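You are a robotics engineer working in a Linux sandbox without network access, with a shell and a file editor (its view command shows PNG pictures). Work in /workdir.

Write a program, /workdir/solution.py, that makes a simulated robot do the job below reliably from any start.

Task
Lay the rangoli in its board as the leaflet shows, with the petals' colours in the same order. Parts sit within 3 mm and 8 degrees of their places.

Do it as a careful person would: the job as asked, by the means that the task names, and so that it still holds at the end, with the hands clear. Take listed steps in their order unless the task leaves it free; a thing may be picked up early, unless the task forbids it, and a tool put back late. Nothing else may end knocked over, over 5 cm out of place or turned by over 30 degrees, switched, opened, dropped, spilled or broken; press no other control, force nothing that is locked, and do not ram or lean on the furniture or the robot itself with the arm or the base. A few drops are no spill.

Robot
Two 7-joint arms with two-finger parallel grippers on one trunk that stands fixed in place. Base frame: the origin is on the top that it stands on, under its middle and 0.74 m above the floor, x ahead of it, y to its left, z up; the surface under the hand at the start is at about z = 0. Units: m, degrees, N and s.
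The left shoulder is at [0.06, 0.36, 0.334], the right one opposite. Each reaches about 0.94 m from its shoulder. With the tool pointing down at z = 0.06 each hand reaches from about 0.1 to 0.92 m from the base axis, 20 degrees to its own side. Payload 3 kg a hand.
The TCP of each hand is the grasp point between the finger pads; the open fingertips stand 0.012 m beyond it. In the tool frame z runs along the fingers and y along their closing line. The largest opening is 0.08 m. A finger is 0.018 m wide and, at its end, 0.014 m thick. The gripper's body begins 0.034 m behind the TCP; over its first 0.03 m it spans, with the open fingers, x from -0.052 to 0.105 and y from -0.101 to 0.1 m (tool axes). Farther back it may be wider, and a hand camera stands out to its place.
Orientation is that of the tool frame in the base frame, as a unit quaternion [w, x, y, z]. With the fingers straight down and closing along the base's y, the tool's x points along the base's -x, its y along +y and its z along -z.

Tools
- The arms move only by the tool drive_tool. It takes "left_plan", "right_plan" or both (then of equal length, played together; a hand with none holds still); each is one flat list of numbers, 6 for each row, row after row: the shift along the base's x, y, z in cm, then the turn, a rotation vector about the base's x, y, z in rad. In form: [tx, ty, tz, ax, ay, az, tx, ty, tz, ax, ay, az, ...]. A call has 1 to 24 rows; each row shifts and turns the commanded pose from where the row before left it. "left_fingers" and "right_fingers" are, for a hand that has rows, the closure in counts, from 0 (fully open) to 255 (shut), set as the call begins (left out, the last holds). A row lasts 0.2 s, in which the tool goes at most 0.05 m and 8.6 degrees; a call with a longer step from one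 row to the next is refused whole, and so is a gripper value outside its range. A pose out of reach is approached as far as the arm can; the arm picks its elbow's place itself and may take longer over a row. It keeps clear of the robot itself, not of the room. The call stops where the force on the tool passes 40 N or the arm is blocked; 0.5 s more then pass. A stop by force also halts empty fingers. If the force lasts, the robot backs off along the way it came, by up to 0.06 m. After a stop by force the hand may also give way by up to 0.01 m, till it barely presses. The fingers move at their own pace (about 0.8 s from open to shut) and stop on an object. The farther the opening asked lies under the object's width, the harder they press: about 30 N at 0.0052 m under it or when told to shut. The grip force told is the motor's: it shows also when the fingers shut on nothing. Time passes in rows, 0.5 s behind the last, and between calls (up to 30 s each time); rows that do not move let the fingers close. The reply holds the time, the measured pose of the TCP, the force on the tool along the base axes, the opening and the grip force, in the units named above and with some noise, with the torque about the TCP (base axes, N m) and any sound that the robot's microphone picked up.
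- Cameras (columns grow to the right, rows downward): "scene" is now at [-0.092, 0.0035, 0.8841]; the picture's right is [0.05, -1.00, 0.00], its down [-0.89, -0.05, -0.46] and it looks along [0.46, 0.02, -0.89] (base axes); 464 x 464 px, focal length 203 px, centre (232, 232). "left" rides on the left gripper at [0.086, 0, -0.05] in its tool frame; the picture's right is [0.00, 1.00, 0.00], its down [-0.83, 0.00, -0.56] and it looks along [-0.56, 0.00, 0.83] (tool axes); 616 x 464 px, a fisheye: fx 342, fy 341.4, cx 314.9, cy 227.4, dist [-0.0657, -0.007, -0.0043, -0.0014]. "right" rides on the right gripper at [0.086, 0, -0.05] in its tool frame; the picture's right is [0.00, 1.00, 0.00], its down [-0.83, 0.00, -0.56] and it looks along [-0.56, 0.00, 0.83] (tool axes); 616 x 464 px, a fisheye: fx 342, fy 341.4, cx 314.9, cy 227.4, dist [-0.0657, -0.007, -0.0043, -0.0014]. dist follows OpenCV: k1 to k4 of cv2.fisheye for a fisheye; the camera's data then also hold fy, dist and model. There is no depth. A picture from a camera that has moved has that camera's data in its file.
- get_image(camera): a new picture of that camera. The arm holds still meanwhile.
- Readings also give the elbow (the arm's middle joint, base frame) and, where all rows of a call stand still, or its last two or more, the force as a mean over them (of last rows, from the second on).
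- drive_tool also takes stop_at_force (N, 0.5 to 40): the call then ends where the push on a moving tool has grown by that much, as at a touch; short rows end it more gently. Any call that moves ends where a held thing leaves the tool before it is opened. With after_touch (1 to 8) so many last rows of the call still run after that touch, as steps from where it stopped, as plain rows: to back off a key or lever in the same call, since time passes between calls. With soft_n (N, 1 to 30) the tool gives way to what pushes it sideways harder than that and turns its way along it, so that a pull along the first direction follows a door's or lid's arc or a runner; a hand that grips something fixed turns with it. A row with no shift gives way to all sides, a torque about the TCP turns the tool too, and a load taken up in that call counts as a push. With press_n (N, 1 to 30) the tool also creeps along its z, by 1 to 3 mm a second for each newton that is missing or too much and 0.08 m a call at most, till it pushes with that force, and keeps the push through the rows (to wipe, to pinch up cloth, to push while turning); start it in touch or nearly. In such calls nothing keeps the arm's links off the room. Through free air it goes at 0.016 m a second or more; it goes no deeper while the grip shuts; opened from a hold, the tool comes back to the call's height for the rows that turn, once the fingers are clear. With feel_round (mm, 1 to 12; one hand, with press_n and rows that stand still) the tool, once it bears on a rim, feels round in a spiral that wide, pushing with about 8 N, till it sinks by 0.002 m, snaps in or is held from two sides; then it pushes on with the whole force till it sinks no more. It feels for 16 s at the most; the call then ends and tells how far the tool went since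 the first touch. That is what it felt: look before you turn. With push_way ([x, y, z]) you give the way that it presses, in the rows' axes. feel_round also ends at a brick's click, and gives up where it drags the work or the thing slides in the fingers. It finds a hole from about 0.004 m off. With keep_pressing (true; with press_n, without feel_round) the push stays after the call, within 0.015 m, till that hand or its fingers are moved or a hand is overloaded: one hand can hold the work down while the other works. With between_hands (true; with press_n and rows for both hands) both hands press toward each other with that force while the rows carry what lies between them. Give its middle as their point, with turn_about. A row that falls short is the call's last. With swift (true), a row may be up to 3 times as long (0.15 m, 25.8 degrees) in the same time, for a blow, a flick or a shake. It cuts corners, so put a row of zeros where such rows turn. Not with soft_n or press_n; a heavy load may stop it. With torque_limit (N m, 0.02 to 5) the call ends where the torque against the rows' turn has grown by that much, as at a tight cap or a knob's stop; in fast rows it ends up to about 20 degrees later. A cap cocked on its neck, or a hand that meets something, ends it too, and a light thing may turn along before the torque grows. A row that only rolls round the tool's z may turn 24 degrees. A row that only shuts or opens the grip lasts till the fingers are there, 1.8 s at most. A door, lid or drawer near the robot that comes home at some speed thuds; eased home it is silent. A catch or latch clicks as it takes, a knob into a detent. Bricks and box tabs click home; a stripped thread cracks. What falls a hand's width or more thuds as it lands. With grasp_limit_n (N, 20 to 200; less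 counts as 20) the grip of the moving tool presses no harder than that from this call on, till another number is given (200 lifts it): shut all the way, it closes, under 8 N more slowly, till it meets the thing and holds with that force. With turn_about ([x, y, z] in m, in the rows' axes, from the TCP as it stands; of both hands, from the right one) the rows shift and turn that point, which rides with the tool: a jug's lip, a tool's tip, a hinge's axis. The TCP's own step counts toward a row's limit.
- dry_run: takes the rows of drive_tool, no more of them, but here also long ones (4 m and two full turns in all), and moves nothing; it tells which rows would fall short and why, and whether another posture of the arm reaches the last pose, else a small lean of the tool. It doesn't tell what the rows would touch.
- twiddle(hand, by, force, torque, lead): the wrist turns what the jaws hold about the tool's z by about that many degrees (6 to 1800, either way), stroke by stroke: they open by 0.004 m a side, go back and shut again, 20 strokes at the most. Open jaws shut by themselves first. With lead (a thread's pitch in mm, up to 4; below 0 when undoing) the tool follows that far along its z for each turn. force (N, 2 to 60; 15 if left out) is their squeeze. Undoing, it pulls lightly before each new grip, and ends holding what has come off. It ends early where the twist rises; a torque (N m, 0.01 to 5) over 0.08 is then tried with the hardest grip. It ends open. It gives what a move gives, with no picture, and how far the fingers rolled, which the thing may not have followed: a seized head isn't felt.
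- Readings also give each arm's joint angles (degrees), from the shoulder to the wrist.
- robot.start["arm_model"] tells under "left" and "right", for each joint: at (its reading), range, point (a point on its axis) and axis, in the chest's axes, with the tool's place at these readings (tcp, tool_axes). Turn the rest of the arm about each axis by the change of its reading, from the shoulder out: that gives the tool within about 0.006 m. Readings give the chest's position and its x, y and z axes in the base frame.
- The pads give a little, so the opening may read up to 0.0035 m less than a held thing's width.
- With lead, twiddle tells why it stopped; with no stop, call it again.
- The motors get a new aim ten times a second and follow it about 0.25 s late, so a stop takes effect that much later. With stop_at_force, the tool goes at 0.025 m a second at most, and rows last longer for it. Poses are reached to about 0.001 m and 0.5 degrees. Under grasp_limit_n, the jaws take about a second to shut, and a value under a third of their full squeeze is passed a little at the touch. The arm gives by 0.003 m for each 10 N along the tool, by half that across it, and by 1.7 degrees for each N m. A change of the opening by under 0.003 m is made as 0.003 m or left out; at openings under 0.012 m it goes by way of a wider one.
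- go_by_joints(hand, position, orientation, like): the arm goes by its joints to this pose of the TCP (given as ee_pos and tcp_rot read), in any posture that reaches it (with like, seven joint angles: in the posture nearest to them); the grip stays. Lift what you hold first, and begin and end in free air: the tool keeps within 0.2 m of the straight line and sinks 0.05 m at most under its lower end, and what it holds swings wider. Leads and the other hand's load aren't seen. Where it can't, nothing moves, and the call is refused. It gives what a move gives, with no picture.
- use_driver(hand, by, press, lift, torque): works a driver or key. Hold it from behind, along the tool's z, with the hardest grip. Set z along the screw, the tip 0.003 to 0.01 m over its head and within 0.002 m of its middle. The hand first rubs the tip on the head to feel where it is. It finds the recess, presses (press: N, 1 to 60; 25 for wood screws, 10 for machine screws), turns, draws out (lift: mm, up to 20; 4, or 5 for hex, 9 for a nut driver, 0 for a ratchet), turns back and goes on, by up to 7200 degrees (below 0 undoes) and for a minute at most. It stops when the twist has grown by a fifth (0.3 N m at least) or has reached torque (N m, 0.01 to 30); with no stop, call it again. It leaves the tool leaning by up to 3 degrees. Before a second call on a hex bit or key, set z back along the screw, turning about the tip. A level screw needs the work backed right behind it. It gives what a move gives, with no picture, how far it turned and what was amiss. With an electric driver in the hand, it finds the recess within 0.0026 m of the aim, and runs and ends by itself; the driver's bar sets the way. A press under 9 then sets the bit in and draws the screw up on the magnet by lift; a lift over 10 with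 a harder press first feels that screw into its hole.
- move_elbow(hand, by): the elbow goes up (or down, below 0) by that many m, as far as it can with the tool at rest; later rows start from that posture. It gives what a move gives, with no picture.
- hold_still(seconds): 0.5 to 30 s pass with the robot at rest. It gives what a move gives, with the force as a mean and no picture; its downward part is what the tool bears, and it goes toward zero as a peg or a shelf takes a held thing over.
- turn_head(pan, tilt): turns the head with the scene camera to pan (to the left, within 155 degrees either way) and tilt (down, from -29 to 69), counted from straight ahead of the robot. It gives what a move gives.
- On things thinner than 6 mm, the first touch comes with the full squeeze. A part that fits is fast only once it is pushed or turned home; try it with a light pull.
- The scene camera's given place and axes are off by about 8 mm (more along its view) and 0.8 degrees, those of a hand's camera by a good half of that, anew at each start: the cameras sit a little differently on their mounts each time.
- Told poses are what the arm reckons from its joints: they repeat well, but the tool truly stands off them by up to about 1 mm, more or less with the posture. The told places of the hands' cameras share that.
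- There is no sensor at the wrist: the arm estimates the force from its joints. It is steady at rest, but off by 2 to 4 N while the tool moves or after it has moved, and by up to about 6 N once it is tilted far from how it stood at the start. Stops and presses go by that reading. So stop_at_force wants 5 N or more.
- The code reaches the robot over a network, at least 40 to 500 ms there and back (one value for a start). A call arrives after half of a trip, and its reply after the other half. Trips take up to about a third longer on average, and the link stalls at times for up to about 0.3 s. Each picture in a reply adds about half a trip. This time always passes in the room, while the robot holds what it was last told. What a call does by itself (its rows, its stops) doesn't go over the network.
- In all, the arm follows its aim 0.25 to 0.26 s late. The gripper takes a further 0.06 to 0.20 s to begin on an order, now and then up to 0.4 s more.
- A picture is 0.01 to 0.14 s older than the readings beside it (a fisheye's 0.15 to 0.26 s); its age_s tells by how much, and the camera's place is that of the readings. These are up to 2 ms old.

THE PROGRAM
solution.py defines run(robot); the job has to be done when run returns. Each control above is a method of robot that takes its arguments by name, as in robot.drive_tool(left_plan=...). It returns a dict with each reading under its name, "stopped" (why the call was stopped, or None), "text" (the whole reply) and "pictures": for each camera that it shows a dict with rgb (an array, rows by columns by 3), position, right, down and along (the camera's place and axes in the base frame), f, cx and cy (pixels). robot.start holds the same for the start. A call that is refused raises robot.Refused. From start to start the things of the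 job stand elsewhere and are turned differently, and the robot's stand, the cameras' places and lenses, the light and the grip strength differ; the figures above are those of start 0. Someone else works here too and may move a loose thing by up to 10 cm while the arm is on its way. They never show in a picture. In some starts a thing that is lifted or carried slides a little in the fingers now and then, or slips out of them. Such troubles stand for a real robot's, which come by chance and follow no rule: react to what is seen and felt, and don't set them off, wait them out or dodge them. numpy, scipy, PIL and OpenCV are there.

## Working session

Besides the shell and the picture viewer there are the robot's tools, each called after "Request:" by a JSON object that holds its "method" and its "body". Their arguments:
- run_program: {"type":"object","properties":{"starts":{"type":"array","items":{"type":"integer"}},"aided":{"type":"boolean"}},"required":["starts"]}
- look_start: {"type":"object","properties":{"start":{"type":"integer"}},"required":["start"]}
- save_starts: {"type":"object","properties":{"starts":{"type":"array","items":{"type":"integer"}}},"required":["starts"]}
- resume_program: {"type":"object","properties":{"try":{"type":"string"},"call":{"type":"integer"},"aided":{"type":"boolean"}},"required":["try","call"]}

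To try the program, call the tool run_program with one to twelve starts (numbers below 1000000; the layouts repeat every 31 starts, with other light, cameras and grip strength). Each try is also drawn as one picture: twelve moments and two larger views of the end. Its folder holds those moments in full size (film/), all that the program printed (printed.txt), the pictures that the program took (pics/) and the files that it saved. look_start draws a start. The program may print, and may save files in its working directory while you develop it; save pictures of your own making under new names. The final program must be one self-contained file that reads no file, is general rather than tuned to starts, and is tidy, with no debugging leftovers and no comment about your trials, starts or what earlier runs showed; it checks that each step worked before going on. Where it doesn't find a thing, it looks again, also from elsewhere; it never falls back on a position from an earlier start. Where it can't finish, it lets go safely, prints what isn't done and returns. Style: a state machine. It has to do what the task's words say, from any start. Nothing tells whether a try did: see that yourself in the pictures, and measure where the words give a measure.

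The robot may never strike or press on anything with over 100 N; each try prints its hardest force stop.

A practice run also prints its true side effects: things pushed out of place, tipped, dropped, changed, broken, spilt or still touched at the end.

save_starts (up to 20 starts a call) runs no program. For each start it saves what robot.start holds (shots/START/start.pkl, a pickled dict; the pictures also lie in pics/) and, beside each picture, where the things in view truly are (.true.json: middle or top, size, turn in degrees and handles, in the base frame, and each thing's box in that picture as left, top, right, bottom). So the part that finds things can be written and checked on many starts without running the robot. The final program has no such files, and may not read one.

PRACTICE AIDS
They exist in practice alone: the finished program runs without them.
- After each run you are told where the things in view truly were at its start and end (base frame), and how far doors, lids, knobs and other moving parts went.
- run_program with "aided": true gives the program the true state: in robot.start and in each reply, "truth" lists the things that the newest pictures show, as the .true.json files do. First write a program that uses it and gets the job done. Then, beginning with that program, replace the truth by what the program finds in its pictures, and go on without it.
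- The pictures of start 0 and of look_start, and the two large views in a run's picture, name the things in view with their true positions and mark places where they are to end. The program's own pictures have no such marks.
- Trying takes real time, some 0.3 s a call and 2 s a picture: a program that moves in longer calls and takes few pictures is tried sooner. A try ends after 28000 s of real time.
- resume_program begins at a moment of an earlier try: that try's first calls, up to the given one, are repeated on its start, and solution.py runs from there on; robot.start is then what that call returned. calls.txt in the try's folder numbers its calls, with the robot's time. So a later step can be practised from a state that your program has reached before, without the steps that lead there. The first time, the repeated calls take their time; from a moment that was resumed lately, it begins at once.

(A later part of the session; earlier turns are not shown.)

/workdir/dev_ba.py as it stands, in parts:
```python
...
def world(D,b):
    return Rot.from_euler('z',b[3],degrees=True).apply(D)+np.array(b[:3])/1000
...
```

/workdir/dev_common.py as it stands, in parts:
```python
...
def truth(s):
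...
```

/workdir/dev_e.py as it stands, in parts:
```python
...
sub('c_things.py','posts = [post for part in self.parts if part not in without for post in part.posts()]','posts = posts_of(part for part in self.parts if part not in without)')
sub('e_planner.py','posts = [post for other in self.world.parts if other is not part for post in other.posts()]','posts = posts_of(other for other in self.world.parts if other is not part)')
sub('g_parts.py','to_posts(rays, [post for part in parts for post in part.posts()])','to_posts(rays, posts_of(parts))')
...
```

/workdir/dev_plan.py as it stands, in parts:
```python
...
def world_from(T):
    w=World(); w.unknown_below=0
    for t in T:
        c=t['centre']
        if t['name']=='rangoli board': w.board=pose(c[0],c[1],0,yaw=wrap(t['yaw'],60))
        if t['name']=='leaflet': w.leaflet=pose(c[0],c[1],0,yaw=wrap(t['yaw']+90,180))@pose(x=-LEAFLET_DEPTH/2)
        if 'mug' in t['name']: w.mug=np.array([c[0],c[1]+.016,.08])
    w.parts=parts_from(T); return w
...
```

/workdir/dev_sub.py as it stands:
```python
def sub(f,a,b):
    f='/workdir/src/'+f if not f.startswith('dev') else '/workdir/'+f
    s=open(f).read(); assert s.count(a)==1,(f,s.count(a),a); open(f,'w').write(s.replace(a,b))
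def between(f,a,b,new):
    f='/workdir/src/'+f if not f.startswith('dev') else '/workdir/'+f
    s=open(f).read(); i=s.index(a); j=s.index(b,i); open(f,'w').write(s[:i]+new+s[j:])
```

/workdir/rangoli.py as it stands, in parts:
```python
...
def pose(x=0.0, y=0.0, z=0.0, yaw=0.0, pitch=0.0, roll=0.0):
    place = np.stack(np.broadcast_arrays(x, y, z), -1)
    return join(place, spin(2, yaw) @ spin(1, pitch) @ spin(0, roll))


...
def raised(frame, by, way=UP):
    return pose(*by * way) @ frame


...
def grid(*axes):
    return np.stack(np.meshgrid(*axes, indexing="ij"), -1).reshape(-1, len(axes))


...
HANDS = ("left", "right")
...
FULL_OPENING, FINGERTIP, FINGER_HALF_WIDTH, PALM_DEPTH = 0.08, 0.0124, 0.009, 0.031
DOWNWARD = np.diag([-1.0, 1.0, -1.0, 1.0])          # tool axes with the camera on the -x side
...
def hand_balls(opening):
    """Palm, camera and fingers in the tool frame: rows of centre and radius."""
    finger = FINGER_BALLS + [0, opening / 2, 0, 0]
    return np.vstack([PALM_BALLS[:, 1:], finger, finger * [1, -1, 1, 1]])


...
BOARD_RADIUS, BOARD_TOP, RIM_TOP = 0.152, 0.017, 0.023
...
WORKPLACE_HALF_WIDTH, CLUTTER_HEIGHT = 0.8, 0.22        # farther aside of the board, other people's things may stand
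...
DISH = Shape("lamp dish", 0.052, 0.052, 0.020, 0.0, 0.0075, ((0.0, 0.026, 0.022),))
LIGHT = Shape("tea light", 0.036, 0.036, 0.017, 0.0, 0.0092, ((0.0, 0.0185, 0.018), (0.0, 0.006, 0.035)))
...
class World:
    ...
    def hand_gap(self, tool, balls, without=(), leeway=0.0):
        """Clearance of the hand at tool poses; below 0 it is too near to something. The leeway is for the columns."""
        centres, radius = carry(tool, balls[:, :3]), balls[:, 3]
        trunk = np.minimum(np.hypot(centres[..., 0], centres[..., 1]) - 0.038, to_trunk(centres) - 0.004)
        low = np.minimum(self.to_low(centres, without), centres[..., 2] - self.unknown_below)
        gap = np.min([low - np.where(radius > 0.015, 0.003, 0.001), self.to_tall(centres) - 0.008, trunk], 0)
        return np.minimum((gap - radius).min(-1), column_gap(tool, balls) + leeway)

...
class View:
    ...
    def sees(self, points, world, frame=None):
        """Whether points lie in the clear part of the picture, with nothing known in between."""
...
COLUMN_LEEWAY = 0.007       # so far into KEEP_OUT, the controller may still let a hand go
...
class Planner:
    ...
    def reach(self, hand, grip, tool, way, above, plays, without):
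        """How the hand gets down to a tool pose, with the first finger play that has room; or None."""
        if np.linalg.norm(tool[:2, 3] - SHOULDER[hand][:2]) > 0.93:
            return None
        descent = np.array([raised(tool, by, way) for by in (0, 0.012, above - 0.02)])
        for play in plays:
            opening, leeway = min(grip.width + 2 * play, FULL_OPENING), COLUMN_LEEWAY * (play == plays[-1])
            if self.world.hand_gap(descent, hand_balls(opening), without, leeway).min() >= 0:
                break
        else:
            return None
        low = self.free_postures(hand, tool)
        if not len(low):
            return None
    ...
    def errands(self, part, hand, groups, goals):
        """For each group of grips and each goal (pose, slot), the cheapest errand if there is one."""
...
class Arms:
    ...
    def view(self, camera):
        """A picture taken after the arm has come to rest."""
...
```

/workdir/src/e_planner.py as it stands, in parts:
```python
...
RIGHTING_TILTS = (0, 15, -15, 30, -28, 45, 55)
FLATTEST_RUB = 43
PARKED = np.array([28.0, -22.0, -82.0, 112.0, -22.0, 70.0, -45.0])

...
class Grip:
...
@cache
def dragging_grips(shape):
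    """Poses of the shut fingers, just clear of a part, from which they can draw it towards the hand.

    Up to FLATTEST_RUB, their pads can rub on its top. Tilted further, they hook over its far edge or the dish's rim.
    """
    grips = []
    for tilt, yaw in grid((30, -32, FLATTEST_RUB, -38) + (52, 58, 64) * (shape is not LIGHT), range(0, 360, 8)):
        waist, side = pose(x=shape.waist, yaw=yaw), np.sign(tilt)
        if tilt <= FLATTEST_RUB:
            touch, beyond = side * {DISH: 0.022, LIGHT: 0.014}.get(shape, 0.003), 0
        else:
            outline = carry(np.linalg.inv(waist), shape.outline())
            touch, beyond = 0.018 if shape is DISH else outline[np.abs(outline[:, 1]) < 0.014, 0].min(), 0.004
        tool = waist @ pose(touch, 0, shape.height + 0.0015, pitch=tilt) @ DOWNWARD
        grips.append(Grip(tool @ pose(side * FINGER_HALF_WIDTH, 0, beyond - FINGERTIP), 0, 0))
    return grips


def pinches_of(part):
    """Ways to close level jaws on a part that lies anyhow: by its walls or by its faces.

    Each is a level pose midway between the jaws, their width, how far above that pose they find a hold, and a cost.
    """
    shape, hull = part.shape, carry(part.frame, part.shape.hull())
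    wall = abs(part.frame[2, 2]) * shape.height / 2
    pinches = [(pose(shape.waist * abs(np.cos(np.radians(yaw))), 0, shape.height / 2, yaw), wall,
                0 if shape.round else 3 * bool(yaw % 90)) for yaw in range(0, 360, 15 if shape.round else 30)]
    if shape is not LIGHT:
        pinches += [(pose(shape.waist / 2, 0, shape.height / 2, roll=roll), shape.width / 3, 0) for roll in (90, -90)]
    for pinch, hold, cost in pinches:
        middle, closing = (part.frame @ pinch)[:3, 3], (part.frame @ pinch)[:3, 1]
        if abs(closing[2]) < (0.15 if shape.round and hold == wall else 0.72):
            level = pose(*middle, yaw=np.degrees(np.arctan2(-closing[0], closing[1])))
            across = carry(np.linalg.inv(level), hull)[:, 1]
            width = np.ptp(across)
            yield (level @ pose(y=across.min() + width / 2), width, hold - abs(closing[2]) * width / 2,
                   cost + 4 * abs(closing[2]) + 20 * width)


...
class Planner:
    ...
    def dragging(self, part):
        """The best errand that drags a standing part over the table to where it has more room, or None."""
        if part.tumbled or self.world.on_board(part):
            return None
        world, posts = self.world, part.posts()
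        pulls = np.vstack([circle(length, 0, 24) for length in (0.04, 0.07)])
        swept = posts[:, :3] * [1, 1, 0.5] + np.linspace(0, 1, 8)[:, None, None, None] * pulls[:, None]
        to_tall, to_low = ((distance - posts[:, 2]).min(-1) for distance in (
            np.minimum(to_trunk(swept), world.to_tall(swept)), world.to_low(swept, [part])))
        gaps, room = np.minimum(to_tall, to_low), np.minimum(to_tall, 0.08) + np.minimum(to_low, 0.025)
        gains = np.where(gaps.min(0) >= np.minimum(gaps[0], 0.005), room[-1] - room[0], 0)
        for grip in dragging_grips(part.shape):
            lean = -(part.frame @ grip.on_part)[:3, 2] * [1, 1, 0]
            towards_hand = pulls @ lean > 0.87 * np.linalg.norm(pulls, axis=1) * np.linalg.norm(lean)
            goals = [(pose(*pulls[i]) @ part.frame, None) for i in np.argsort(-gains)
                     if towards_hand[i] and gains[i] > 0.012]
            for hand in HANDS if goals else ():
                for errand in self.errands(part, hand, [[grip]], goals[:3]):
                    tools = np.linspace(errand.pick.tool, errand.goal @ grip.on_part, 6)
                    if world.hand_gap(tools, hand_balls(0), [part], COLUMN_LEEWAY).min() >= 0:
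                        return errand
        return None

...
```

```bash
cd /workdir; cat src/h_arms.py src/c_things.py; cat dev_moved2.py; cat /tmp/stub_dish.py
```

```text
# ---------------------------------------------------------------- driving the robot

ROW_TIME, MOST_ROWS = 0.2, 24
TOUCH_FORCE, GRIP_FORCE = 8.0, 20.0
EMPTY_WIDTH = 0.012         # fingers that shut farther than this hold nothing


class Arms:
    """The robot's controls in terms of poses, with its last readings."""

    def __init__(self, robot):
        self.robot, self.reading = robot, robot.start
        self.aim = {hand: self.tool(hand) for hand in HANDS}
        self.verdicts = {}

    def joints(self, hand):
        return np.array(self.reading[f"{hand}_joint angles"], float)

    def tool(self, hand):
        w, x, y, z = self.reading[f"{hand}_tcp_rot"]
        return join(np.array(self.reading[f"{hand}_ee_pos"], float), Rotation.from_quat([x, y, z, w]).as_matrix())

    def width(self, hand):
        return self.reading[f"{hand}_width"]

    def rows(self, hand, legs):
        """Rows that lead from the present aim through the legs, each a pose and a speed."""
        rows, last = [], self.aim[hand]
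        for target, speed in legs:
            shift = target[:3, 3] - last[:3, 3]
            turn = Rotation.from_matrix(target[:3, :3] @ last[:3, :3].T).as_rotvec()
            count = int(max(np.linalg.norm(shift) / (speed * ROW_TIME), np.degrees(np.linalg.norm(turn)) / 7)) + 1
            rows += [np.r_[shift * 100, turn] / count] * count
            last = target
        return np.array(rows)

    def in_reach(self, hand, *targets):
        rows = self.rows(hand, [(target, 0.2) for target in targets])[:MOST_ROWS]
        return "fall short" not in self.robot.dry_run(**{f"{hand}_plan": rows.ravel().tolist()})["text"]

    def can_take(self, hand, tool, opening):
        """Whether any posture of the arm reaches a pose. The controller reckons with the fingers as they are."""
        key = hand, tool.round(3).tobytes(), round(opening, 3)
        if key not in self.verdicts:
            gripping = self.reading[f"{hand}_grasp_force"] > GRIP_FORCE / 4 and self.width(hand) > EMPTY_WIDTH
            if not gripping and abs(self.width(hand) - opening) > 0.005:
                self.fingers(hand, opening)
            text = self.robot.dry_run(**{f"{hand}_plan": self.rows(hand, [(tool, 1)]).sum(0).tolist()})["text"]
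            self.verdicts[key] = "fall short" not in text or "another posture" in text
        return self.verdicts[key]

    def drive(self, hand, *legs, feeling=False, opening=None):
        """Moves along straight legs. Returns whether the hand went all the way."""
        rows, extras = self.rows(hand, legs), {}
        if feeling:
            extras["stop_at_force"] = TOUCH_FORCE
        if opening is not None:
            extras["grasp_limit_n"] = GRIP_FORCE
            extras[f"{hand}_fingers"] = round(255 * (1 - min(opening / FULL_OPENING, 1)))
        for first in range(0, len(rows), MOST_ROWS):
            plan = rows[first:first + MOST_ROWS].ravel().tolist()
            self.reading = self.robot.drive_tool(**{f"{hand}_plan": plan}, **extras)
            if self.reading["stopped"]:
                break
        arrived = not self.reading["stopped"] and np.linalg.norm((self.tool(hand) - legs[-1][0])[:3, 3]) < 0.004
        self.aim[hand] = legs[-1][0] if arrived else self.tool(hand)
        return arrived

    def wipe(self, hand, shift):
        """Presses down lightly and, still pressing, moves aside."""
        rows = np.vstack([np.zeros((8, 6)), self.rows(hand, [(pose(*shift) @ self.aim[hand], 0.025)])])
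        self.reading = self.robot.drive_tool(**{f"{hand}_plan": rows.ravel().tolist()},
                                             press_n=TOUCH_FORCE, push_way=[0, 0, -1])
        self.aim[hand] = self.tool(hand)

    def fingers(self, hand, opening):
        self.drive(hand, (self.aim[hand], 1), opening=opening)

    def wait(self, seconds):
        self.reading = self.robot.hold_still(seconds=seconds)

    def swing(self, hand, goal, splits=3):
        """Goes straight through joint space, in pieces short enough for the controller to take them so."""
        way = np.linspace(self.joints(hand), goal, 13)
        places = tool_pose(hand, way)[:, :3, 3]
        sinks = places[:, 2].min() < places[[0, -1], 2].min() - 0.006
        bulges = np.linalg.norm(places - np.linspace(places[0], places[-1], 13), axis=1).max() > 0.13
        middle = way[places[:, 2].argmin() if sinks else 6]
        if (sinks or bulges) and splits:
            return self.swing(hand, middle, splits - 1) and self.swing(hand, goal, splits - 1)
        target = tool_pose(hand, goal)
        x, y, z, w = Rotation.from_matrix(target[:3, :3]).as_quat().tolist()
        try:
            self.reading = self.robot.go_by_joints(hand=hand, position=target[:3, 3].tolist(),
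                                                   orientation=[w, x, y, z], like=goal.tolist())
        except self.robot.Refused:
            long = splits and np.abs(goal - way[0]).max() > 25
            return bool(long) and self.swing(hand, middle, splits - 1) and self.swing(hand, goal, splits - 1)
        arrived = not self.reading["stopped"] and np.linalg.norm((self.tool(hand) - target)[:3, 3]) < 0.006
        self.aim[hand] = target if arrived else self.tool(hand)
        return arrived

    def view(self, camera):
        """A picture taken after the arm has come to rest."""
        time.sleep(0.35)
        picture = self.robot.get_image(camera=camera)["pictures"][camera]
        return View(picture, camera, self.tool(camera), self.width(camera)) if camera in HANDS else View(picture)


# ---------------------------------------------------------------- the things

BOARD_RADIUS, BOARD_TOP, RIM_TOP = 0.152, 0.017, 0.023
BOARD_DOTS = np.array([(radius * np.cos(angle), radius * np.sin(angle), 0.0187)
                       for sector in np.radians(np.arange(0, 360, 60))
                       for radius, angle in [(0.102, sector), (0.140, sector)]
                       + [(0.144, sector + 0.1 * step) for step in (-3, -2, -1, 1, 2, 3)]])
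DISH_FLOOR, DISH_DOTS = 0.0143, circle(0.02315, 0.0211, 12)
LEAFLET_WIDTH, LEAFLET_DEPTH, LEAFLET_HEIGHT, LEAFLET_SLANT = 0.42, 0.193, 0.265, 28.0
MUG_RADIUS, MUG_WITH_HANDLE, MUG_HEIGHT = 0.043, 0.075, 0.081
WORKPLACE_HALF_WIDTH, CLUTTER_HEIGHT = 0.8, 0.22        # farther aside of the board, other people's things may stand
LEVEL = 2.8                                 # a part that seems to lean no more than this stands flat
PAGE = pose(pitch=LEAFLET_SLANT - 90)       # in the leaflet's frame; x runs up the page, y to its left


@dataclass(frozen=True, eq=False)
class Shape:
    """A kind of part. Its frame lies in the middle of its underside, x towards a petal's tip."""
    name: str
    length: float
    width: float
    height: float
    waist: float        # where along x it is widest
    bare: float         # so much of its foot has to stand out of the fingers to go into its place
    posts: tuple        # upright cylinders that make it up: x, radius, top
    ring: float = 0.0   # distance of its pockets from the board's middle

    @property
    def round(self):
        return not self.ring

    def outline(self):
        if self.round:
            return circle(self.width / 2, 0, 72)
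        return teardrop(self.length / 2, 0.635 * self.width, 0, 72, 0.88)

    def hull(self):
        x, _, top = self.posts[-1]
        return np.vstack([self.outline(), self.outline() + [0, 0, self.height], (x, 0, top)])


LARGE = Shape("large petal", 0.067, 0.038, 0.020, -0.011, 0.0075,
              ((-0.014, 0.0195, 0.022), (0.004, 0.0165, 0.022), (0.024, 0.009, 0.022)), 0.1055)
SMALL = Shape("small petal", 0.042, 0.024, 0.020, -0.007, 0.0075,
              ((-0.009, 0.0123, 0.022), (0.003, 0.0103, 0.022), (0.015, 0.006, 0.022)), 0.0595)
DISH = Shape("lamp dish", 0.052, 0.052, 0.020, 0.0, 0.0075, ((0.0, 0.026, 0.022),))
LIGHT = Shape("tea light", 0.036, 0.036, 0.017, 0.0, 0.0092, ((0.0, 0.0185, 0.018), (0.0, 0.006, 0.035)))


@dataclass(eq=False)
class Part:
    shape: Shape
    colour: str
    frame: np.ndarray
    seen_from: float = 1.0      # distance of the camera that placed it; 0 once it is known to lie in its slot
    sureness: float = 1.0       # share of its marks that were found
    tumbled: bool = False       # it does not stand as it should, and its pose is known only roughly

    def __str__(self):
        return f"{self.colour} {self.shape.name}"

    def posts(self):
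        x, radius, top = np.array(self.shape.posts).T
        centres = carry(self.frame, np.stack([x, 0 * x, top / 2], -1))
        leaning, upright = np.hypot(*self.frame[:2, 2]), abs(self.frame[2, 2])
        return np.column_stack([centres[:, :2], np.hypot(radius, leaning * top / 2),
                                centres[:, 2] + upright * top / 2 + leaning * radius])

    def balls(self):
        """Its lower half as balls in its own frame."""
        return np.array([(x, 0, radius, radius) for x, radius, _ in self.shape.posts])


@dataclass(eq=False)
class Slot:
    shape: Shape
    colour: str
    on_board: np.ndarray

    def __str__(self):
        where = "in the middle" if self.shape.round else f"at {yaw_of(self.on_board):.0f} degrees"
        return f"{self.colour} {self.shape.name} {where}"

    def takes(self, part):
        return (part.shape, part.colour) == (self.shape, self.colour)

    def holds(self, part, board):
        """Whether the part lies in this slot, and all the way down."""
        off = np.linalg.inv(board @ self.on_board) @ part.frame
        x, y, z = (off @ pose(z=0.01))[:3, 3] - [0, 0, 0.01]
        seated = z < 0.002 if self.shape.round else z < 0.0014 and abs(yaw_of(off)) < 7
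        return self.takes(part) and not part.tumbled and seated and np.hypot(x, y) < 0.0026 and lean_of(off) < LEVEL


def posts_of(parts):
    return [post for part in parts for post in part.posts()]


def gap_between(part, others):
    """How much room there is between a part and the nearest of some others, as seen from above."""
    posts = part.posts()
    return (to_posts(posts[:, :3] * [1, 1, 0], posts_of(others)) - posts[:, 2]).min()


def kinds_of(slots):
    return list(dict.fromkeys((slot.shape, slot.colour) for slot in slots))


class World:
    """What is known to stand on the table, and how far balls keep clear of it."""

    def __init__(self):
        self.board = None
        self.leaflet = None         # middle of its front foot; x runs to its back
        self.parts = []
        self.mug = None
        self.unknown_below = LEAFLET_HEIGHT + 0.02

    def on_board(self, part):
        return apart(part.frame, self.board) < BOARD_RADIUS + 0.005

    def foot_height(self, place, shape):
        """How high a part's underside lies if it stands at this place."""
        from_middle = np.linalg.norm(place[:2] - self.board[:2, 3])
        if from_middle > BOARD_RADIUS:
            return 0.0
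        return BOARD_TOP + DISH_FLOOR * (shape is LIGHT and from_middle < DISH.width / 2)

    def to_leaflet(self, points):
        x, y, z = np.moveaxis((points - self.leaflet[:3, 3]) @ self.leaflet[:3, :3], -1, 0)
        face = np.max([x * PAGE[0, 2] + z * PAGE[2, 2], x - LEAFLET_DEPTH, z - LEAFLET_HEIGHT], 0)
        edge = np.abs(y) - LEAFLET_WIDTH / 2
        return np.where((face > 0) & (edge > 0), np.hypot(face, edge), np.maximum(face, edge))

    def to_tall(self, points):
        distance = to_posts(points, [] if self.mug is None else [(*self.mug[:2], MUG_WITH_HANDLE, MUG_HEIGHT)])
        if self.board is not None:
            aside = np.abs(points[..., 1] - self.board[1, 3])
            distance = np.minimum(distance, np.maximum(WORKPLACE_HALF_WIDTH - aside, points[..., 2] - CLUTTER_HEIGHT))
        return distance if self.leaflet is None else np.minimum(distance, self.to_leaflet(points))

    def to_low(self, points, without=()):
        posts = posts_of(part for part in self.parts if part not in without)
        if self.board is not None:
            posts.append((*self.board[:2, 3], BOARD_RADIUS, RIM_TOP))
        return to_posts(points, posts)

    def hand_gap(self, tool, balls, without=(), leeway=0.0):
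        """Clearance of the hand at tool poses; below 0 it is too near to something. The leeway is for the columns."""
        centres, radius = carry(tool, balls[:, :3]), balls[:, 3]
        trunk = np.minimum(np.hypot(centres[..., 0], centres[..., 1]) - 0.038, to_trunk(centres) - 0.004)
        low = np.minimum(self.to_low(centres, without), centres[..., 2] - self.unknown_below)
        gap = np.min([low - np.where(radius > 0.015, 0.003, 0.001), self.to_tall(centres) - 0.008, trunk], 0)
        return np.minimum((gap - radius).min(-1), column_gap(tool, balls) + leeway)

    def arm_gap(self, hand, joints, other_joints):
        """Clearance of an arm's links from the things, the trunk, each other and the other arm."""
        centres = body_centres(hand, joints)
        first, second = FOLDING_PAIRS
        folded = (np.linalg.norm(centres[..., first, :] - centres[..., second, :], axis=-1)
                  - BALL_RADIUS[first] - BALL_RADIUS[second]).min(-1)
        outer, radius = centres[..., BALL_LINK >= 2, :], BALL_RADIUS[BALL_LINK >= 2]
        other = body_centres(OTHER[hand], other_joints)
        to_other = (np.linalg.norm(outer[..., None, :] - other, axis=-1) - BALL_RADIUS).min(-1) - 0.03
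        things = np.minimum(self.to_tall(outer) - 0.02, outer[..., 2] - self.unknown_below - 0.07)
        things = np.where(BALL_LINK[BALL_LINK >= 2] < 6, things, np.inf)
        return np.minimum(folded - 0.025, (np.min([things, to_other, to_trunk(outer)], 0) - radius).min(-1))


from dev_moved import *
C,R=pickle.load(open('/tmp/moved0.pkl','rb'))
F=[c for c,r in zip(C,R) if r[0] is not True]
F.append((9,[i for i,p in enumerate(world_from(truth(9)).parts) if apart(p.frame,pose(.166,-.205))<.01][0],pose(.148,-.283,0,160),{}))
if __name__=='__main__':
    with Pool() as pool: R2=pool.map(solve,F,1)
    for i,(c,r) in enumerate(zip(F,R2)): print(i,c[0],world_from(truth(c[0])).parts[c[1]].shape.name,c[2][:2,3],round(yaw_of(c[2])),{k:round(float(v)*1e3) for k,v in c[3].items()},'d %.0f'%(1e3*np.hypot(c[2][0,3]-.065,abs(c[2][1,3])-.353)),r[0],r[1],round(r[2]),r[3])
import sys; sys.path.insert(0,'/workdir')
import dev_run
from rangoli import *
def hook(job,R,state):
    if state.__name__=='survey' and not job.world.parts:
        b=job.world.board
        job.world.parts+= [Part(DISH,'red',b@pose(z=BOARD_TOP),0),Part(LIGHT,'white',b@pose(z=BOARD_TOP+DISH_FLOOR),0)]
    return state
def run(robot): dev_run.run(robot,hook)
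```

```bash
cd /workdir; cp -r src /tmp/src_hooks; cat dev_sub.py; cat dev_moved.py; nproc; grep -n "def spot_mug" -A32 src/g_parts.py src/*.py | head -80
```

```text
def sub(f,a,b):
    f='/workdir/src/'+f if not f.startswith('dev') else '/workdir/'+f
    s=open(f).read(); assert s.count(a)==1,(f,s.count(a),a); open(f,'w').write(s.replace(a,b))
def between(f,a,b,new):
    f='/workdir/src/'+f if not f.startswith('dev') else '/workdir/'+f
    s=open(f).read(); i=s.index(a); j=s.index(b,i); open(f,'w').write(s[:i]+new+s[j:])
"""can every part be taken after it has been moved to somewhere tight?"""
import sys,time,pickle
from dev_plan import *
from multiprocessing import Pool
def cases(n,seed=0):
    rng=np.random.default_rng(seed); out=[]; W=[world_from(truth(s)) for s in range(31)]
    while len(out)<n:
        s=rng.integers(31); w=W[s]; k=rng.integers(len(w.parts)); p=w.parts[k]
        a=rng.uniform(0,2*np.pi); d=rng.uniform(.03,.1); f=pose(p.frame[0,3]+d*np.cos(a),p.frame[1,3]+d*np.sin(a),0,rng.uniform(0,360))
        o=carry(f,p.shape.outline())+[0,0,.01]; mug=w.mug if w.mug is not None else np.array([.68,w.board[1,3]+.53,.08])
        g=dict(trunk=to_trunk(o).min(),low=0,tall=min(w.to_leaflet(o).min(),to_posts(o,[(*mug[:2],.05,.08)]).min()))
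        g['low']=to_posts(o,posts_of(q for q in w.parts if q is not p)+[(*w.board[:2,3],BOARD_RADIUS,RIM_TOP)]).min()
        if g['trunk']<.018 or g['low']<.008 or g['tall']<.01 or f[0,3]<.03 or f[0,3]>.72: continue
        if g['trunk']<.05 or (g['tall']<.04 and rng.random()<.5) or rng.random()<.01: out.append((s,k,f,g))
    return out
def can(h,T,op):
    b=hand_balls(op); C=carry(T,b[:,:3]); return (np.minimum(np.linalg.norm(np.abs(C)*[0,1,0]+C*[1,0,1]-[.06,.36,.082],axis=1)-.108,np.hypot(C[:,0]-.06,abs(C[:,1])-.36)-.08)-b[:,3]).min()>-.001
def solve(c):
    s,k,f,g=c; w=world_from(truth(s)); p=w.parts[k]; p.frame=f; S=slots_std()
    w.mug=w.mug if w.mug is not None else np.array([.68,w.board[1,3]+.53,.08])
    J=Job.__new__(Job); J.world=w; J.planner=Planner(w,lambda h:PARKED,can); J.slots=S; J.hand='right'
    sp=spread_of((.38,.38,0),(.02,.02,1)); J.spots=sp[np.linalg.norm(sp,axis=1)<.38]+w.board[:3,3]; J.bare=(J.spots[:,0]>.05)&(J.spots[:,0]<.66)
    t=time.process_time(); n=0
    while n<4:
        e=J.best_errand([p],[x for x in S if x.shape is p.shape]); n+=1
        if not e or e.part is p: break
        e.part.frame=e.goal
    ok=bool(e) and e.part is p
    if ok: ok=J.planner.route(e.hand,e.pick_joints,.08) is not None or 'noroute'
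    return ok,n,time.process_time()-t,e and (e.hand,round(180-lean_of(e.pick.tool)),round(e.pick.tool[2,3]*1e3),bool(e.slot))
if __name__=='__main__':
    C=cases(int(sys.argv[1]),int(sys.argv[2]) if len(sys.argv)>2 else 0)
    with Pool() as pool: R=pool.map(solve,C,1)
    pickle.dump((C,R),open('/tmp/moved.pkl','wb'))
    for name,test in(('column',lambda c:c[3]['trunk']<.05 and abs(c[2][1,3])>.18),('pole',lambda c:c[3]['trunk']<.05 and abs(c[2][1,3])<=.18),('tall',lambda c:c[3]['trunk']>=.05 and c[3]['tall']<.04),('other',lambda c:c[3]['trunk']>=.05 and c[3]['tall']>=.04)):
        X=[(c,r) for c,r in zip(C,R) if test(c)]; print(name,len(X),'fail',sum(r[0] is not True for c,r in X),'time max %.0f mean %.1f'%(max(r[2] for c,r in X),np.mean([r[2] for c,r in X])))
        for c,r in [x for x in X if x[1][0] is not True][:12]: print('   ',c[0],world_from(truth(c[0])).parts[c[1]].shape.name,c[2][:2,3],round(yaw_of(c[2])),{k:round(float(v)*1e3) for k,v in c[3].items()},r[0])
2
src/g_parts.py:282:def spot_mug(view, world):
src/g_parts.py-283-    """The middle of the mug's dark rim, or None."""
src/g_parts.py-284-    cells = plan_beneath(view, MUG_HEIGHT, 0.0025)
src/g_parts.py-285-    brightness = view.sample(view.paint("white"), cells)
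src/g_parts.py-286-    around = cv2.morphologyEx(brightness, cv2.MORPH_CLOSE, np.ones((5, 5)))
src/g_parts.py-287-    lines = np.minimum(5 * (around - brightness) / (around + 20), 1) * view.sample(view.clear, cells)
src/g_parts.py-288-    radii = np.linalg.norm(spread_of((0.05, 0.05), (0.0025, 0.0025)), axis=1).reshape(41, 41)
src/g_parts.py-289-    rim, inside = np.exp(-((radii - MUG_RADIUS) / 0.0015) ** 2), radii < MUG_RADIUS - 0.008
src/g_parts.py-290-    scores = cv2.filter2D(lines, -1, rim / rim.sum() - 2 * inside / inside.sum())
src/g_parts.py-291-    places = cells[scores > 0.43][np.argsort(-scores[scores > 0.43])]
src/g_parts.py-292-    places = places[view.sees(places, world) & (np.linalg.norm(places - world.board[:3, 3], axis=1) > 2 * BOARD_RADIUS)]
src/g_parts.py-293-    return places[0] if len(places) else None
src/g_parts.py-294-
src/g_parts.py-295-
src/g_parts.py-296-def looks_bare(view, world, spots):
src/g_parts.py-297-    """Whether the table shows nothing but its even top round these spots."""
src/g_parts.py-298-    brightness = view.sample(view.paint("white"), spots[:, None] + spread_of((0.04, 0.04, 0), (0.01, 0.01, 1)))
src/g_parts.py-299-    low, high = np.percentile(brightness, (3, 97), axis=1)
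src/g_parts.py-300-    return well_seen(view, world, spots) & (low > 0.7 * high)
--
src/g_parts.py:282:def spot_mug(view, world):
src/g_parts.py-283-    """The middle of the mug's dark rim, or None."""
src/g_parts.py-284-    cells = plan_beneath(view, MUG_HEIGHT, 0.0025)
src/g_parts.py-285-    brightness = view.sample(view.paint("white"), cells)
src/g_parts.py-286-    around = cv2.morphologyEx(brightness, cv2.MORPH_CLOSE, np.ones((5, 5)))
src/g_parts.py-287-    lines = np.minimum(5 * (around - brightness) / (around + 20), 1) * view.sample(view.clear, cells)
src/g_parts.py-288-    radii = np.linalg.norm(spread_of((0.05, 0.05), (0.0025, 0.0025)), axis=1).reshape(41, 41)
src/g_parts.py-289-    rim, inside = np.exp(-((radii - MUG_RADIUS) / 0.0015) ** 2), radii < MUG_RADIUS - 0.008
src/g_parts.py-290-    scores = cv2.filter2D(lines, -1, rim / rim.sum() - 2 * inside / inside.sum())
src/g_parts.py-291-    places = cells[scores > 0.43][np.argsort(-scores[scores > 0.43])]
src/g_parts.py-292-    places = places[view.sees(places, world) & (np.linalg.norm(places - world.board[:3, 3], axis=1) > 2 * BOARD_RADIUS)]
src/g_parts.py-293-    return places[0] if len(places) else None
src/g_parts.py-294-
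src/g_parts.py-295-
src/g_parts.py-296-def looks_bare(view, world, spots):
src/g_parts.py-297-    """Whether the table shows nothing but its even top round these spots."""
src/g_parts.py-298-    brightness = view.sample(view.paint("white"), spots[:, None] + spread_of((0.04, 0.04, 0), (0.01, 0.01, 1)))
src/g_parts.py-299-    low, high = np.percentile(brightness, (3, 97), axis=1)
src/g_parts.py-300-    return well_seen(view, world, spots) & (low > 0.7 * high)
```

```bash
cd /workdir; cat > /tmp/e1.py <<'EOF'
from dev_sub import *
between('e_planner.py','@cache\ndef dragging_grips','def pinches_of','''@cache
def dragging_grips(shape):
    """Poses of the shut fingers with their lowest edge just over a part's top."""
    grips = []
    for tilt, yaw in grid(DRAGGING_TILTS, range(0, 360, 8)):
        side = np.sign(tilt)
        touch = pose(x=shape.waist, yaw=yaw) @ pose(side * {DISH: 0.022, LIGHT: 0.014}.get(shape, 0.003), pitch=tilt)
        grips.append(Grip(raised(touch, shape.height + 0.0015) @ DOWNWARD
                          @ pose(side * FINGER_HALF_WIDTH, 0, -FINGERTIP), 0, 0))
    return grips


''')
sub('e_planner.py','FLATTEST_RUB = 43\n','DRAGGING_TILTS = (30, -32, 43, -38)\n')
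between('e_planner.py','        for grip in dragging_grips(part.shape):','            for hand in HANDS if goals','''        for grip in dragging_grips(part.shape):
            towards_hand = pulls @ (part.frame @ grip.on_part)[:3, 2] < 0
            goals = [(pose(*pulls[i]) @ part.frame, None) for i in np.argsort(-gains)
                     if towards_hand[i] and gains[i] > 0.012]
''')
EOF
python /tmp/e1.py; sh build.sh; time OMP_NUM_THREADS=1 python dev_moved2.py; OMP_NUM_THREADS=1 python -c "
from dev_plan import *
for s in range(31):
    w=world_from(truth(s)); print(s,w.mug,w.board[:2,3])
" | head -40
```

```text
0 4 tea light [ 0.164 -0.319] 25 {'trunk': 22, 'low': 90, 'tall': 311} d 105 False 1 6 None
1 24 lamp dish [ 0.173 -0.399] 105 {'trunk': 22, 'low': 83, 'tall': 330} d 118 True 1 6 ('left', 32, 37, False)
2 4 small petal [ 0.103 -0.473] -69 {'trunk': 28, 'low': 107, 'tall': 391} d 126 False 1 7 None
3 17 small petal [ 0.169 -0.299] -174 {'trunk': 34, 'low': 29, 'tall': 353} d 118 True 1 7 ('left', 43, 37, False)
4 27 large petal [0.109 0.244] -65 {'trunk': 21, 'low': 87, 'tall': 436} d 118 True 1 6 ('right', 38, 37, False)
5 3 large petal [0.173 0.329] 40 {'trunk': 19, 'low': 124, 'tall': 433} d 110 False 1 7 None
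6 3 small petal [ 0.174 -0.366] -70 {'trunk': 27, 'low': 106, 'tall': 324} d 109 False 1 6 None
7 8 small petal [ 0.177 -0.368] -60 {'trunk': 29, 'low': 62, 'tall': 315} d 113 False 1 6 None
8 25 large petal [0.125 0.463] 158 {'trunk': 32, 'low': 112, 'tall': 336} d 125 False 1 7 None
9 4 small petal [ 0.143 -0.436] 32 {'trunk': 27, 'low': 55, 'tall': 339} d 114 False 2 18 None
10 2 small petal [ 0.156 -0.432] 66 {'trunk': 37, 'low': 141, 'tall': 384} d 121 False 1 7 None
11 30 small petal [ 0.154 -0.439] 4 {'trunk': 33, 'low': 147, 'tall': 367} d 124 False 1 6 None
12 20 small petal [ 0.128 -0.256] 40 {'trunk': 32, 'low': 45, 'tall': 373} d 116 True 2 15 ('left', 38, 37, False)
13 17 small petal [ 0.15  -0.433] 122 {'trunk': 24, 'low': 100, 'tall': 376} d 117 False 1 6 None
14 9 small petal [ 0.129 -0.454] 67 {'trunk': 33, 'low': 124, 'tall': 398} d 119 False 1 6 None
15 17 small petal [ 0.155 -0.436] -77 {'trunk': 31, 'low': 101, 'tall': 376} d 123 False 1 6 None
16 29 small petal [ 0.096 -0.25 ] 124 {'trunk': 27, 'low': 109, 'tall': 413} d 108 False 1 6 None
17 14 small petal [ 0.155 -0.286] 71 {'trunk': 29, 'low': 65, 'tall': 338} d 112 True 1 6 ('left', 38, 37, False)
18 12 small petal [0.084 0.012] 97 {'trunk': 23, 'low': 95, 'tall': 383} d 341 True 1 6 ('left', 43, 37, False)
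19 4 small petal [ 0.161 -0.386] 118 {'trunk': 19, 'low': 63, 'tall': 319} d 101 False 1 6 None
20 8 small petal [ 0.16 -0.4 ] 114 {'trunk': 22, 'low': 100, 'tall': 336} d 106 False 1 6 None
21 24 lamp dish [ 0.159 -0.298] 77 {'trunk': 19, 'low': 98, 'tall': 337} d 109 True 1 5 ('left', 32, 37, False)
22 29 small petal [ 0.125 -0.27 ] -118 {'trunk': 18, 'low': 90, 'tall': 388} d 102 False 1 6 None
23 28 small petal [ 0.116 -0.263] 154 {'trunk': 28, 'low': 72, 'tall': 364} d 103 False 1 6 None
24 0 large petal [0.69  0.361] 149 {'trunk': 530, 'low': 150, 'tall': 35} d 625 False 1 4 None
25 4 small petal [ 0.156 -0.429] 132 {'trunk': 26, 'low': 23, 'tall': 331} d 119 False 2 19 None
26 0 large petal [0.66  0.301] 38 {'trunk': 502, 'low': 130, 'tall': 32} d 597 False 1 6 None
27 9 small petal [ 0.148 -0.283] 160 {} d 109 True 1 6 ('left', 38, 37, False)
0 None [ 0.365 -0.065]
1 None [0.313 0.28 ]
2 None [ 0.364 -0.071]
3 None [ 0.362 -0.149]
4 None [ 0.324 -0.114]
5 None [ 0.365 -0.25 ]
6 [0.68  0.486 0.08 ] [ 0.355 -0.022]
7 None [ 0.403 -0.16 ]
8 None [ 0.231 -0.142]
9 None [ 0.365 -0.25 ]
10 None [ 0.373 -0.157]
11 None [ 0.385 -0.065]
12 None [0.343 0.018]
13 None [ 0.357 -0.234]
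14 [0.68  0.586 0.08 ] [0.265 0.039]
15 None [0.387 0.002]
16 None [ 0.344 -0.253]
17 None [ 0.365 -0.25 ]
18 None [ 0.326 -0.22 ]
19 None [ 0.38  -0.011]
20 None [ 0.365 -0.05 ]
21 [0.68  0.436 0.08 ] [ 0.365 -0.097]
22 [0.68  0.686 0.08 ] [0.385 0.194]
23 None [ 0.323 -0.245]
24 [0.68  0.486 0.08 ] [ 0.366 -0.029]
25 None [0.329 0.249]
26 None [ 0.375 -0.134]
27 [0.68  0.386 0.08 ] [ 0.401 -0.108]
28 None [ 0.345 -0.088]
29 None [ 0.324 -0.1  ]
30 None [ 0.389 -0.153]
real	1m45.172s
user	3m19.484s
sys	0m2.064s
```

```bash
cd /workdir; cat > /tmp/e2.py <<'EOF'
from dev_sub import *
between('e_planner.py','        for grip in dragging_grips(part.shape):','        return None\n\n    def righting_grips','''        goals = [(pose(*pulls[i]) @ part.frame, None) for i in np.argsort(-gains)[:8] if gains[i] > 0.012]
        for grip in dragging_grips(part.shape) if goals else ():
            for hand in HANDS:
                for errand in self.errands(part, hand, [[grip]], goals):
                    tools = np.linspace(errand.pick.tool, errand.goal @ grip.on_part, 6)
                    if world.hand_gap(tools, hand_balls(0), [part], COLUMN_LEEWAY).min() >= 0:
                        return errand
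''')
sub('g_parts.py','''    places = places[view.sees(places, world) & (np.linalg.norm(places - world.board[:3, 3], axis=1) > 2 * BOARD_RADIUS)]
''','''    off_board = np.linalg.norm(places - world.board[:3, 3], axis=1) > 2 * BOARD_RADIUS
    places = places[view.sees(places, world) & off_board & (places[:, 0] < WORKPLACE_DEPTH)]
''')
sub('c_things.py','''WORKPLACE_HALF_WIDTH, CLUTTER_HEIGHT = 0.8, 0.22        # farther aside of the board, other people's things may stand
''','''WORKPLACE_DEPTH, WORKPLACE_HALF_WIDTH = 0.85, 0.8
CLUTTER_HEIGHT = 0.22                       # of other people's things, which may stand aside of the workplace
''')
EOF
python /tmp/e2.py; sh build.sh; awk 'length>120' rangoli.py; time OMP_NUM_THREADS=1 python dev_moved2.py | grep -v False.1
```

```text
1 24 lamp dish [ 0.173 -0.399] 105 {'trunk': 22, 'low': 83, 'tall': 330} d 118 True 1 5 ('left', 32, 37, False)
3 17 small petal [ 0.169 -0.299] -174 {'trunk': 34, 'low': 29, 'tall': 353} d 118 True 1 6 ('left', 43, 37, False)
4 27 large petal [0.109 0.244] -65 {'trunk': 21, 'low': 87, 'tall': 436} d 118 True 1 6 ('right', 38, 37, False)
9 4 small petal [ 0.143 -0.436] 32 {'trunk': 27, 'low': 55, 'tall': 339} d 114 False 2 17 None
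12 20 small petal [ 0.128 -0.256] 40 {'trunk': 32, 'low': 45, 'tall': 373} d 116 True 2 15 ('left', 38, 37, False)
17 14 small petal [ 0.155 -0.286] 71 {'trunk': 29, 'low': 65, 'tall': 338} d 112 True 1 6 ('left', 38, 37, False)
18 12 small petal [0.084 0.012] 97 {'trunk': 23, 'low': 95, 'tall': 383} d 341 True 1 6 ('left', 43, 37, False)
21 24 lamp dish [ 0.159 -0.298] 77 {'trunk': 19, 'low': 98, 'tall': 337} d 109 True 1 6 ('left', 32, 37, False)
22 29 small petal [ 0.125 -0.27 ] -118 {'trunk': 18, 'low': 90, 'tall': 388} d 102 True 1 6 ('left', 38, 37, False)
25 4 small petal [ 0.156 -0.429] 132 {'trunk': 26, 'low': 23, 'tall': 331} d 119 False 2 20 None
27 9 small petal [ 0.148 -0.283] 160 {} d 109 True 1 6 ('left', 38, 37, False)
real	1m44.879s
user	3m18.978s
sys	0m1.821s
```

```bash
cd /workdir; cp /tmp/stub_dish.py solution.py; cat dev_run.py | head -60; cat dev_c71.py
```

```text
import sys,time,contextlib,traceback,pickle
sys.path.insert(0,'/workdir')
import rangoli
from rangoli import *
from dev_plan import parts_from
from dev_log import Logged
np.set_printoptions(precision=3,suppress=True,linewidth=200)
def things(R):
    T=R.truth
    return (T['things'] if isinstance(T,dict) else T) or []
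def nearest(R,part,frame):
    c=[p for p in parts_from(things(R)) if (p.shape,p.colour)==(part.shape,part.colour)]
    return min(c,key=lambda p:apart(p.frame,frame)) if c else None
def diff(p,frame,shape):
    return '%s %s'%(((frame-p.frame)[:3,3]*1000).round(1), '' if shape.round else round(wrap(yaw_of(frame)-yaw_of(p.frame)),1)) if p else 'none'
def traced(job,R,hook=None):
    state=job.stand_back; t0=time.time()
    while state:
        if hook: state=hook(job,R,state)
        name=state.__name__; R.tag=name; e=job.errand; n=len(R.log)-1
        if name=='approach': print(f'[{n}] {time.time()-t0:.0f}s',e.part,e.part.frame[:2,3],e.hand,'->',e.slot or e.goal[:2,3],'tilt',round(180-lean_of(e.pick.tool)),e.pick_joints.round(),*(('RIGHTING w%.0f z%.0f tilt2 %.0f lean %.0f>%.0f'%(e.pick.grip.width*1e3,e.pick.tool[2,3]*1e3,180-lean_of(e.goal@e.pick.grip.on_part),lean_of(e.part.frame),lean_of(e.goal)),) if e.part.tumbled else ()))
        elif name not in('descend','grasp','bring','align','lower','release','check','choose'): print(f'[{n}] {time.time()-t0:.0f}s',name)
        looks=job.grip
        try: nxt=state()
        except (GiveUp,R.Refused) as t:
            print('GIVING UP',t); nxt=None if state==job.finish else job.finish
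        if name=='calibrate':
            print('     mounts',[(m[:3,3]*1000).round(1) for m,_ in job.cameras.values()],'board',job.world.board[:2,3])
        if name=='survey': print('     mug',job.world.mug,'bare',job.bare.sum(),'parts',len(job.world.parts))
        if R.truth:
            if name in('examine','search'):
                T=[t for t in things(R) if t.get('tilt',0)>4 and any(k in t['name'] for k in('petal','dish','light'))]
                if T: print('     TRUE',[(t['name'],t['centre'],t['tilt']) for t in T],'FIT',[(str(p),carry(p.frame,np.array([[0,0,.01]]))[0].round(3).tolist(),round(lean_of(p.frame))) for p in job.loose_parts() if lean_of(p.frame)>4 or p.tumbled])
            if name=='grasp' and e.part.tumbled: print('     width',job.arms.width(job.hand))
            if name=='approach' and nxt==job.descend: print('     seen-true',diff(nearest(R,e.part,e.part.frame),e.part.frame,e.part.shape))
            if name=='align' and job.holding:
                f=job.arms.tool(job.hand)@np.linalg.inv(job.grip); print('     held-true',diff(nearest(R,e.part,f),f,e.part.shape),'lean %.1f'%lean_of(f),'target-nominal',((job.target@np.linalg.inv(job.grip)-e.goal)[:3,3]*1000).round(1) if job.target is not None else '')
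        if name=='align':
            D=looks@np.linalg.inv(job.grip); a=Rotation.from_matrix(D[:3,:3]).as_euler('ZYX',degrees=True)
            if np.abs(D[:3,3]).max()>.002 or lean_of(D)>3.5 or (abs(a[0])>5 and not e.part.shape.round): print('     SLID',(D[:3,3]*1000).round(1),a.round(1))
        if name=='lower': print('     down',((job.arms.tool(job.hand)-job.target)[:3,3]*1000).round(1),job.arms.reading[job.hand+'_contact_force'])
        state=nxt
    print('clock',job.arms.reading['clock'],'calls',len(R.log),'setbacks',job.setbacks,f'{time.time()-t0:.0f}s')
def run(robot,hook=None):
    R=Logged(robot)
    with open('out.txt','w',buffering=1) as f, contextlib.redirect_stdout(f):
        try: traced(Job(R),R,hook)
        except BaseException: traceback.print_exc(file=f)
        finally: R.save()
    print(''.join(open('out.txt').readlines()[-2:]))
import pickle,sys
from dev_plan import *
L=pickle.load(open(f'runs/{sys.argv[1]}/log.pkl','rb'))
for i,(n,kw,r) in enumerate(L):
    if int(sys.argv[2])<=i<=int(sys.argv[3]):
        h=kw.get('hand') or kw.get('camera') or list(kw)[0].split('_')[0]
        if isinstance(r,tuple): print(i,n,r); continue
        if n=='dry_run': print(i,'dry',len(list(kw.values())[0])//6,h,r['text'][:150])
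        else: print(i,n,h,r.get('tag'),r.get(h+'_ee_pos'),r.get(h+'_width'),r.get(h+'_contact_force'),(r.get('stopped') or '')[:80],kw.get(h+'_fingers',''))
```

Request:
{"method": "resume_program", "body": {"try": "028_start71", "call": 196, "aided": true}}

```text
start 71: the program ran to its end; ended at 891 s after 295 calls; force stops 0; side effects: none; picture: runs/040_start71/film.png
truly, at the start (base frame, m): rangoli board middle [0.365, -0.25, 0.012], turned -90.0 degrees; small yellow petal middle [0.277, -0.476, 0.01], turned -134.0 degrees; small green petal middle [0.166, -0.205, 0.01], turned 157.0 degrees; small yellow petal middle [0.527, -0.529, 0.01], turned -60.0 degrees; small green petal middle [0.34, -0.598, 0.01], turned 21.0 degrees; small yellow petal middle [0.106, -0.539, 0.01], turned -88.0 degrees; small green petal middle [0.456, -0.536, 0.01], turned -41.0 degrees; large pink petal middle [0.117, -0.048, 0.01], turned -127.0 degrees; large orange petal middle [0.315, -0.047, 0.01], turned 152.0 degrees; large blue petal middle [0.369, 0.063, 0.01], turned -106.0 degrees; large pink petal middle [0.523, 0.13, 0.01], turned -140.0 degrees; large orange petal middle [0.305, 0.131, 0.01], turned 86.0 degrees; large blue petal middle [0.479, 0.008, 0.01], turned 71.0 degrees; lamp dish middle [0.386, -0.742, 0.01], turned 14.0 degrees; tea light middle [0.38, -0.516, 0.017], turned -158.0 degrees; leaflet middle [0.667, -0.179, 0.133], turned -87.0 degrees
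truly, at the end (base frame, m): rangoli board middle [0.365, -0.25, 0.012], turned -90.0 degrees; small yellow petal middle [0.365, -0.31, 0.027], turned -90.0 degrees; small green petal middle [0.146, -0.286, 0.01], turned 158.0 degrees; small yellow petal middle [0.416, -0.221, 0.027], turned 31.0 degrees; small green petal middle [0.416, -0.279, 0.027], turned -30.0 degrees; small yellow petal middle [0.315, -0.221, 0.027], turned 151.0 degrees; small green petal middle [0.365, -0.192, 0.027], turned 92.0 degrees; large pink petal middle [0.117, -0.048, 0.01], turned -127.0 degrees; large orange petal middle [0.315, -0.047, 0.01], turned 152.0 degrees; large blue petal middle [0.369, 0.063, 0.01], turned -106.0 degrees; large pink petal middle [0.523, 0.13, 0.01], turned -140.0 degrees; large orange petal middle [0.305, 0.131, 0.01], turned 86.0 degrees; large blue petal middle [0.479, 0.008, 0.01], turned 71.0 degrees; lamp dish middle [0.365, -0.25, 0.027], turned 59.0 degrees; tea light middle [0.365, -0.25, 0.048], turned -156.0 degrees
Not laid: green small petal at -120 degrees, orange large petal at 30 degrees, blue large petal at 90 degrees, pink large petal at 150 degrees, orange large petal at -150 degrees, blue large petal at -90 degrees, pink large petal at -30 degrees
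clock 890.6 calls 296 setbacks 3 453s
```

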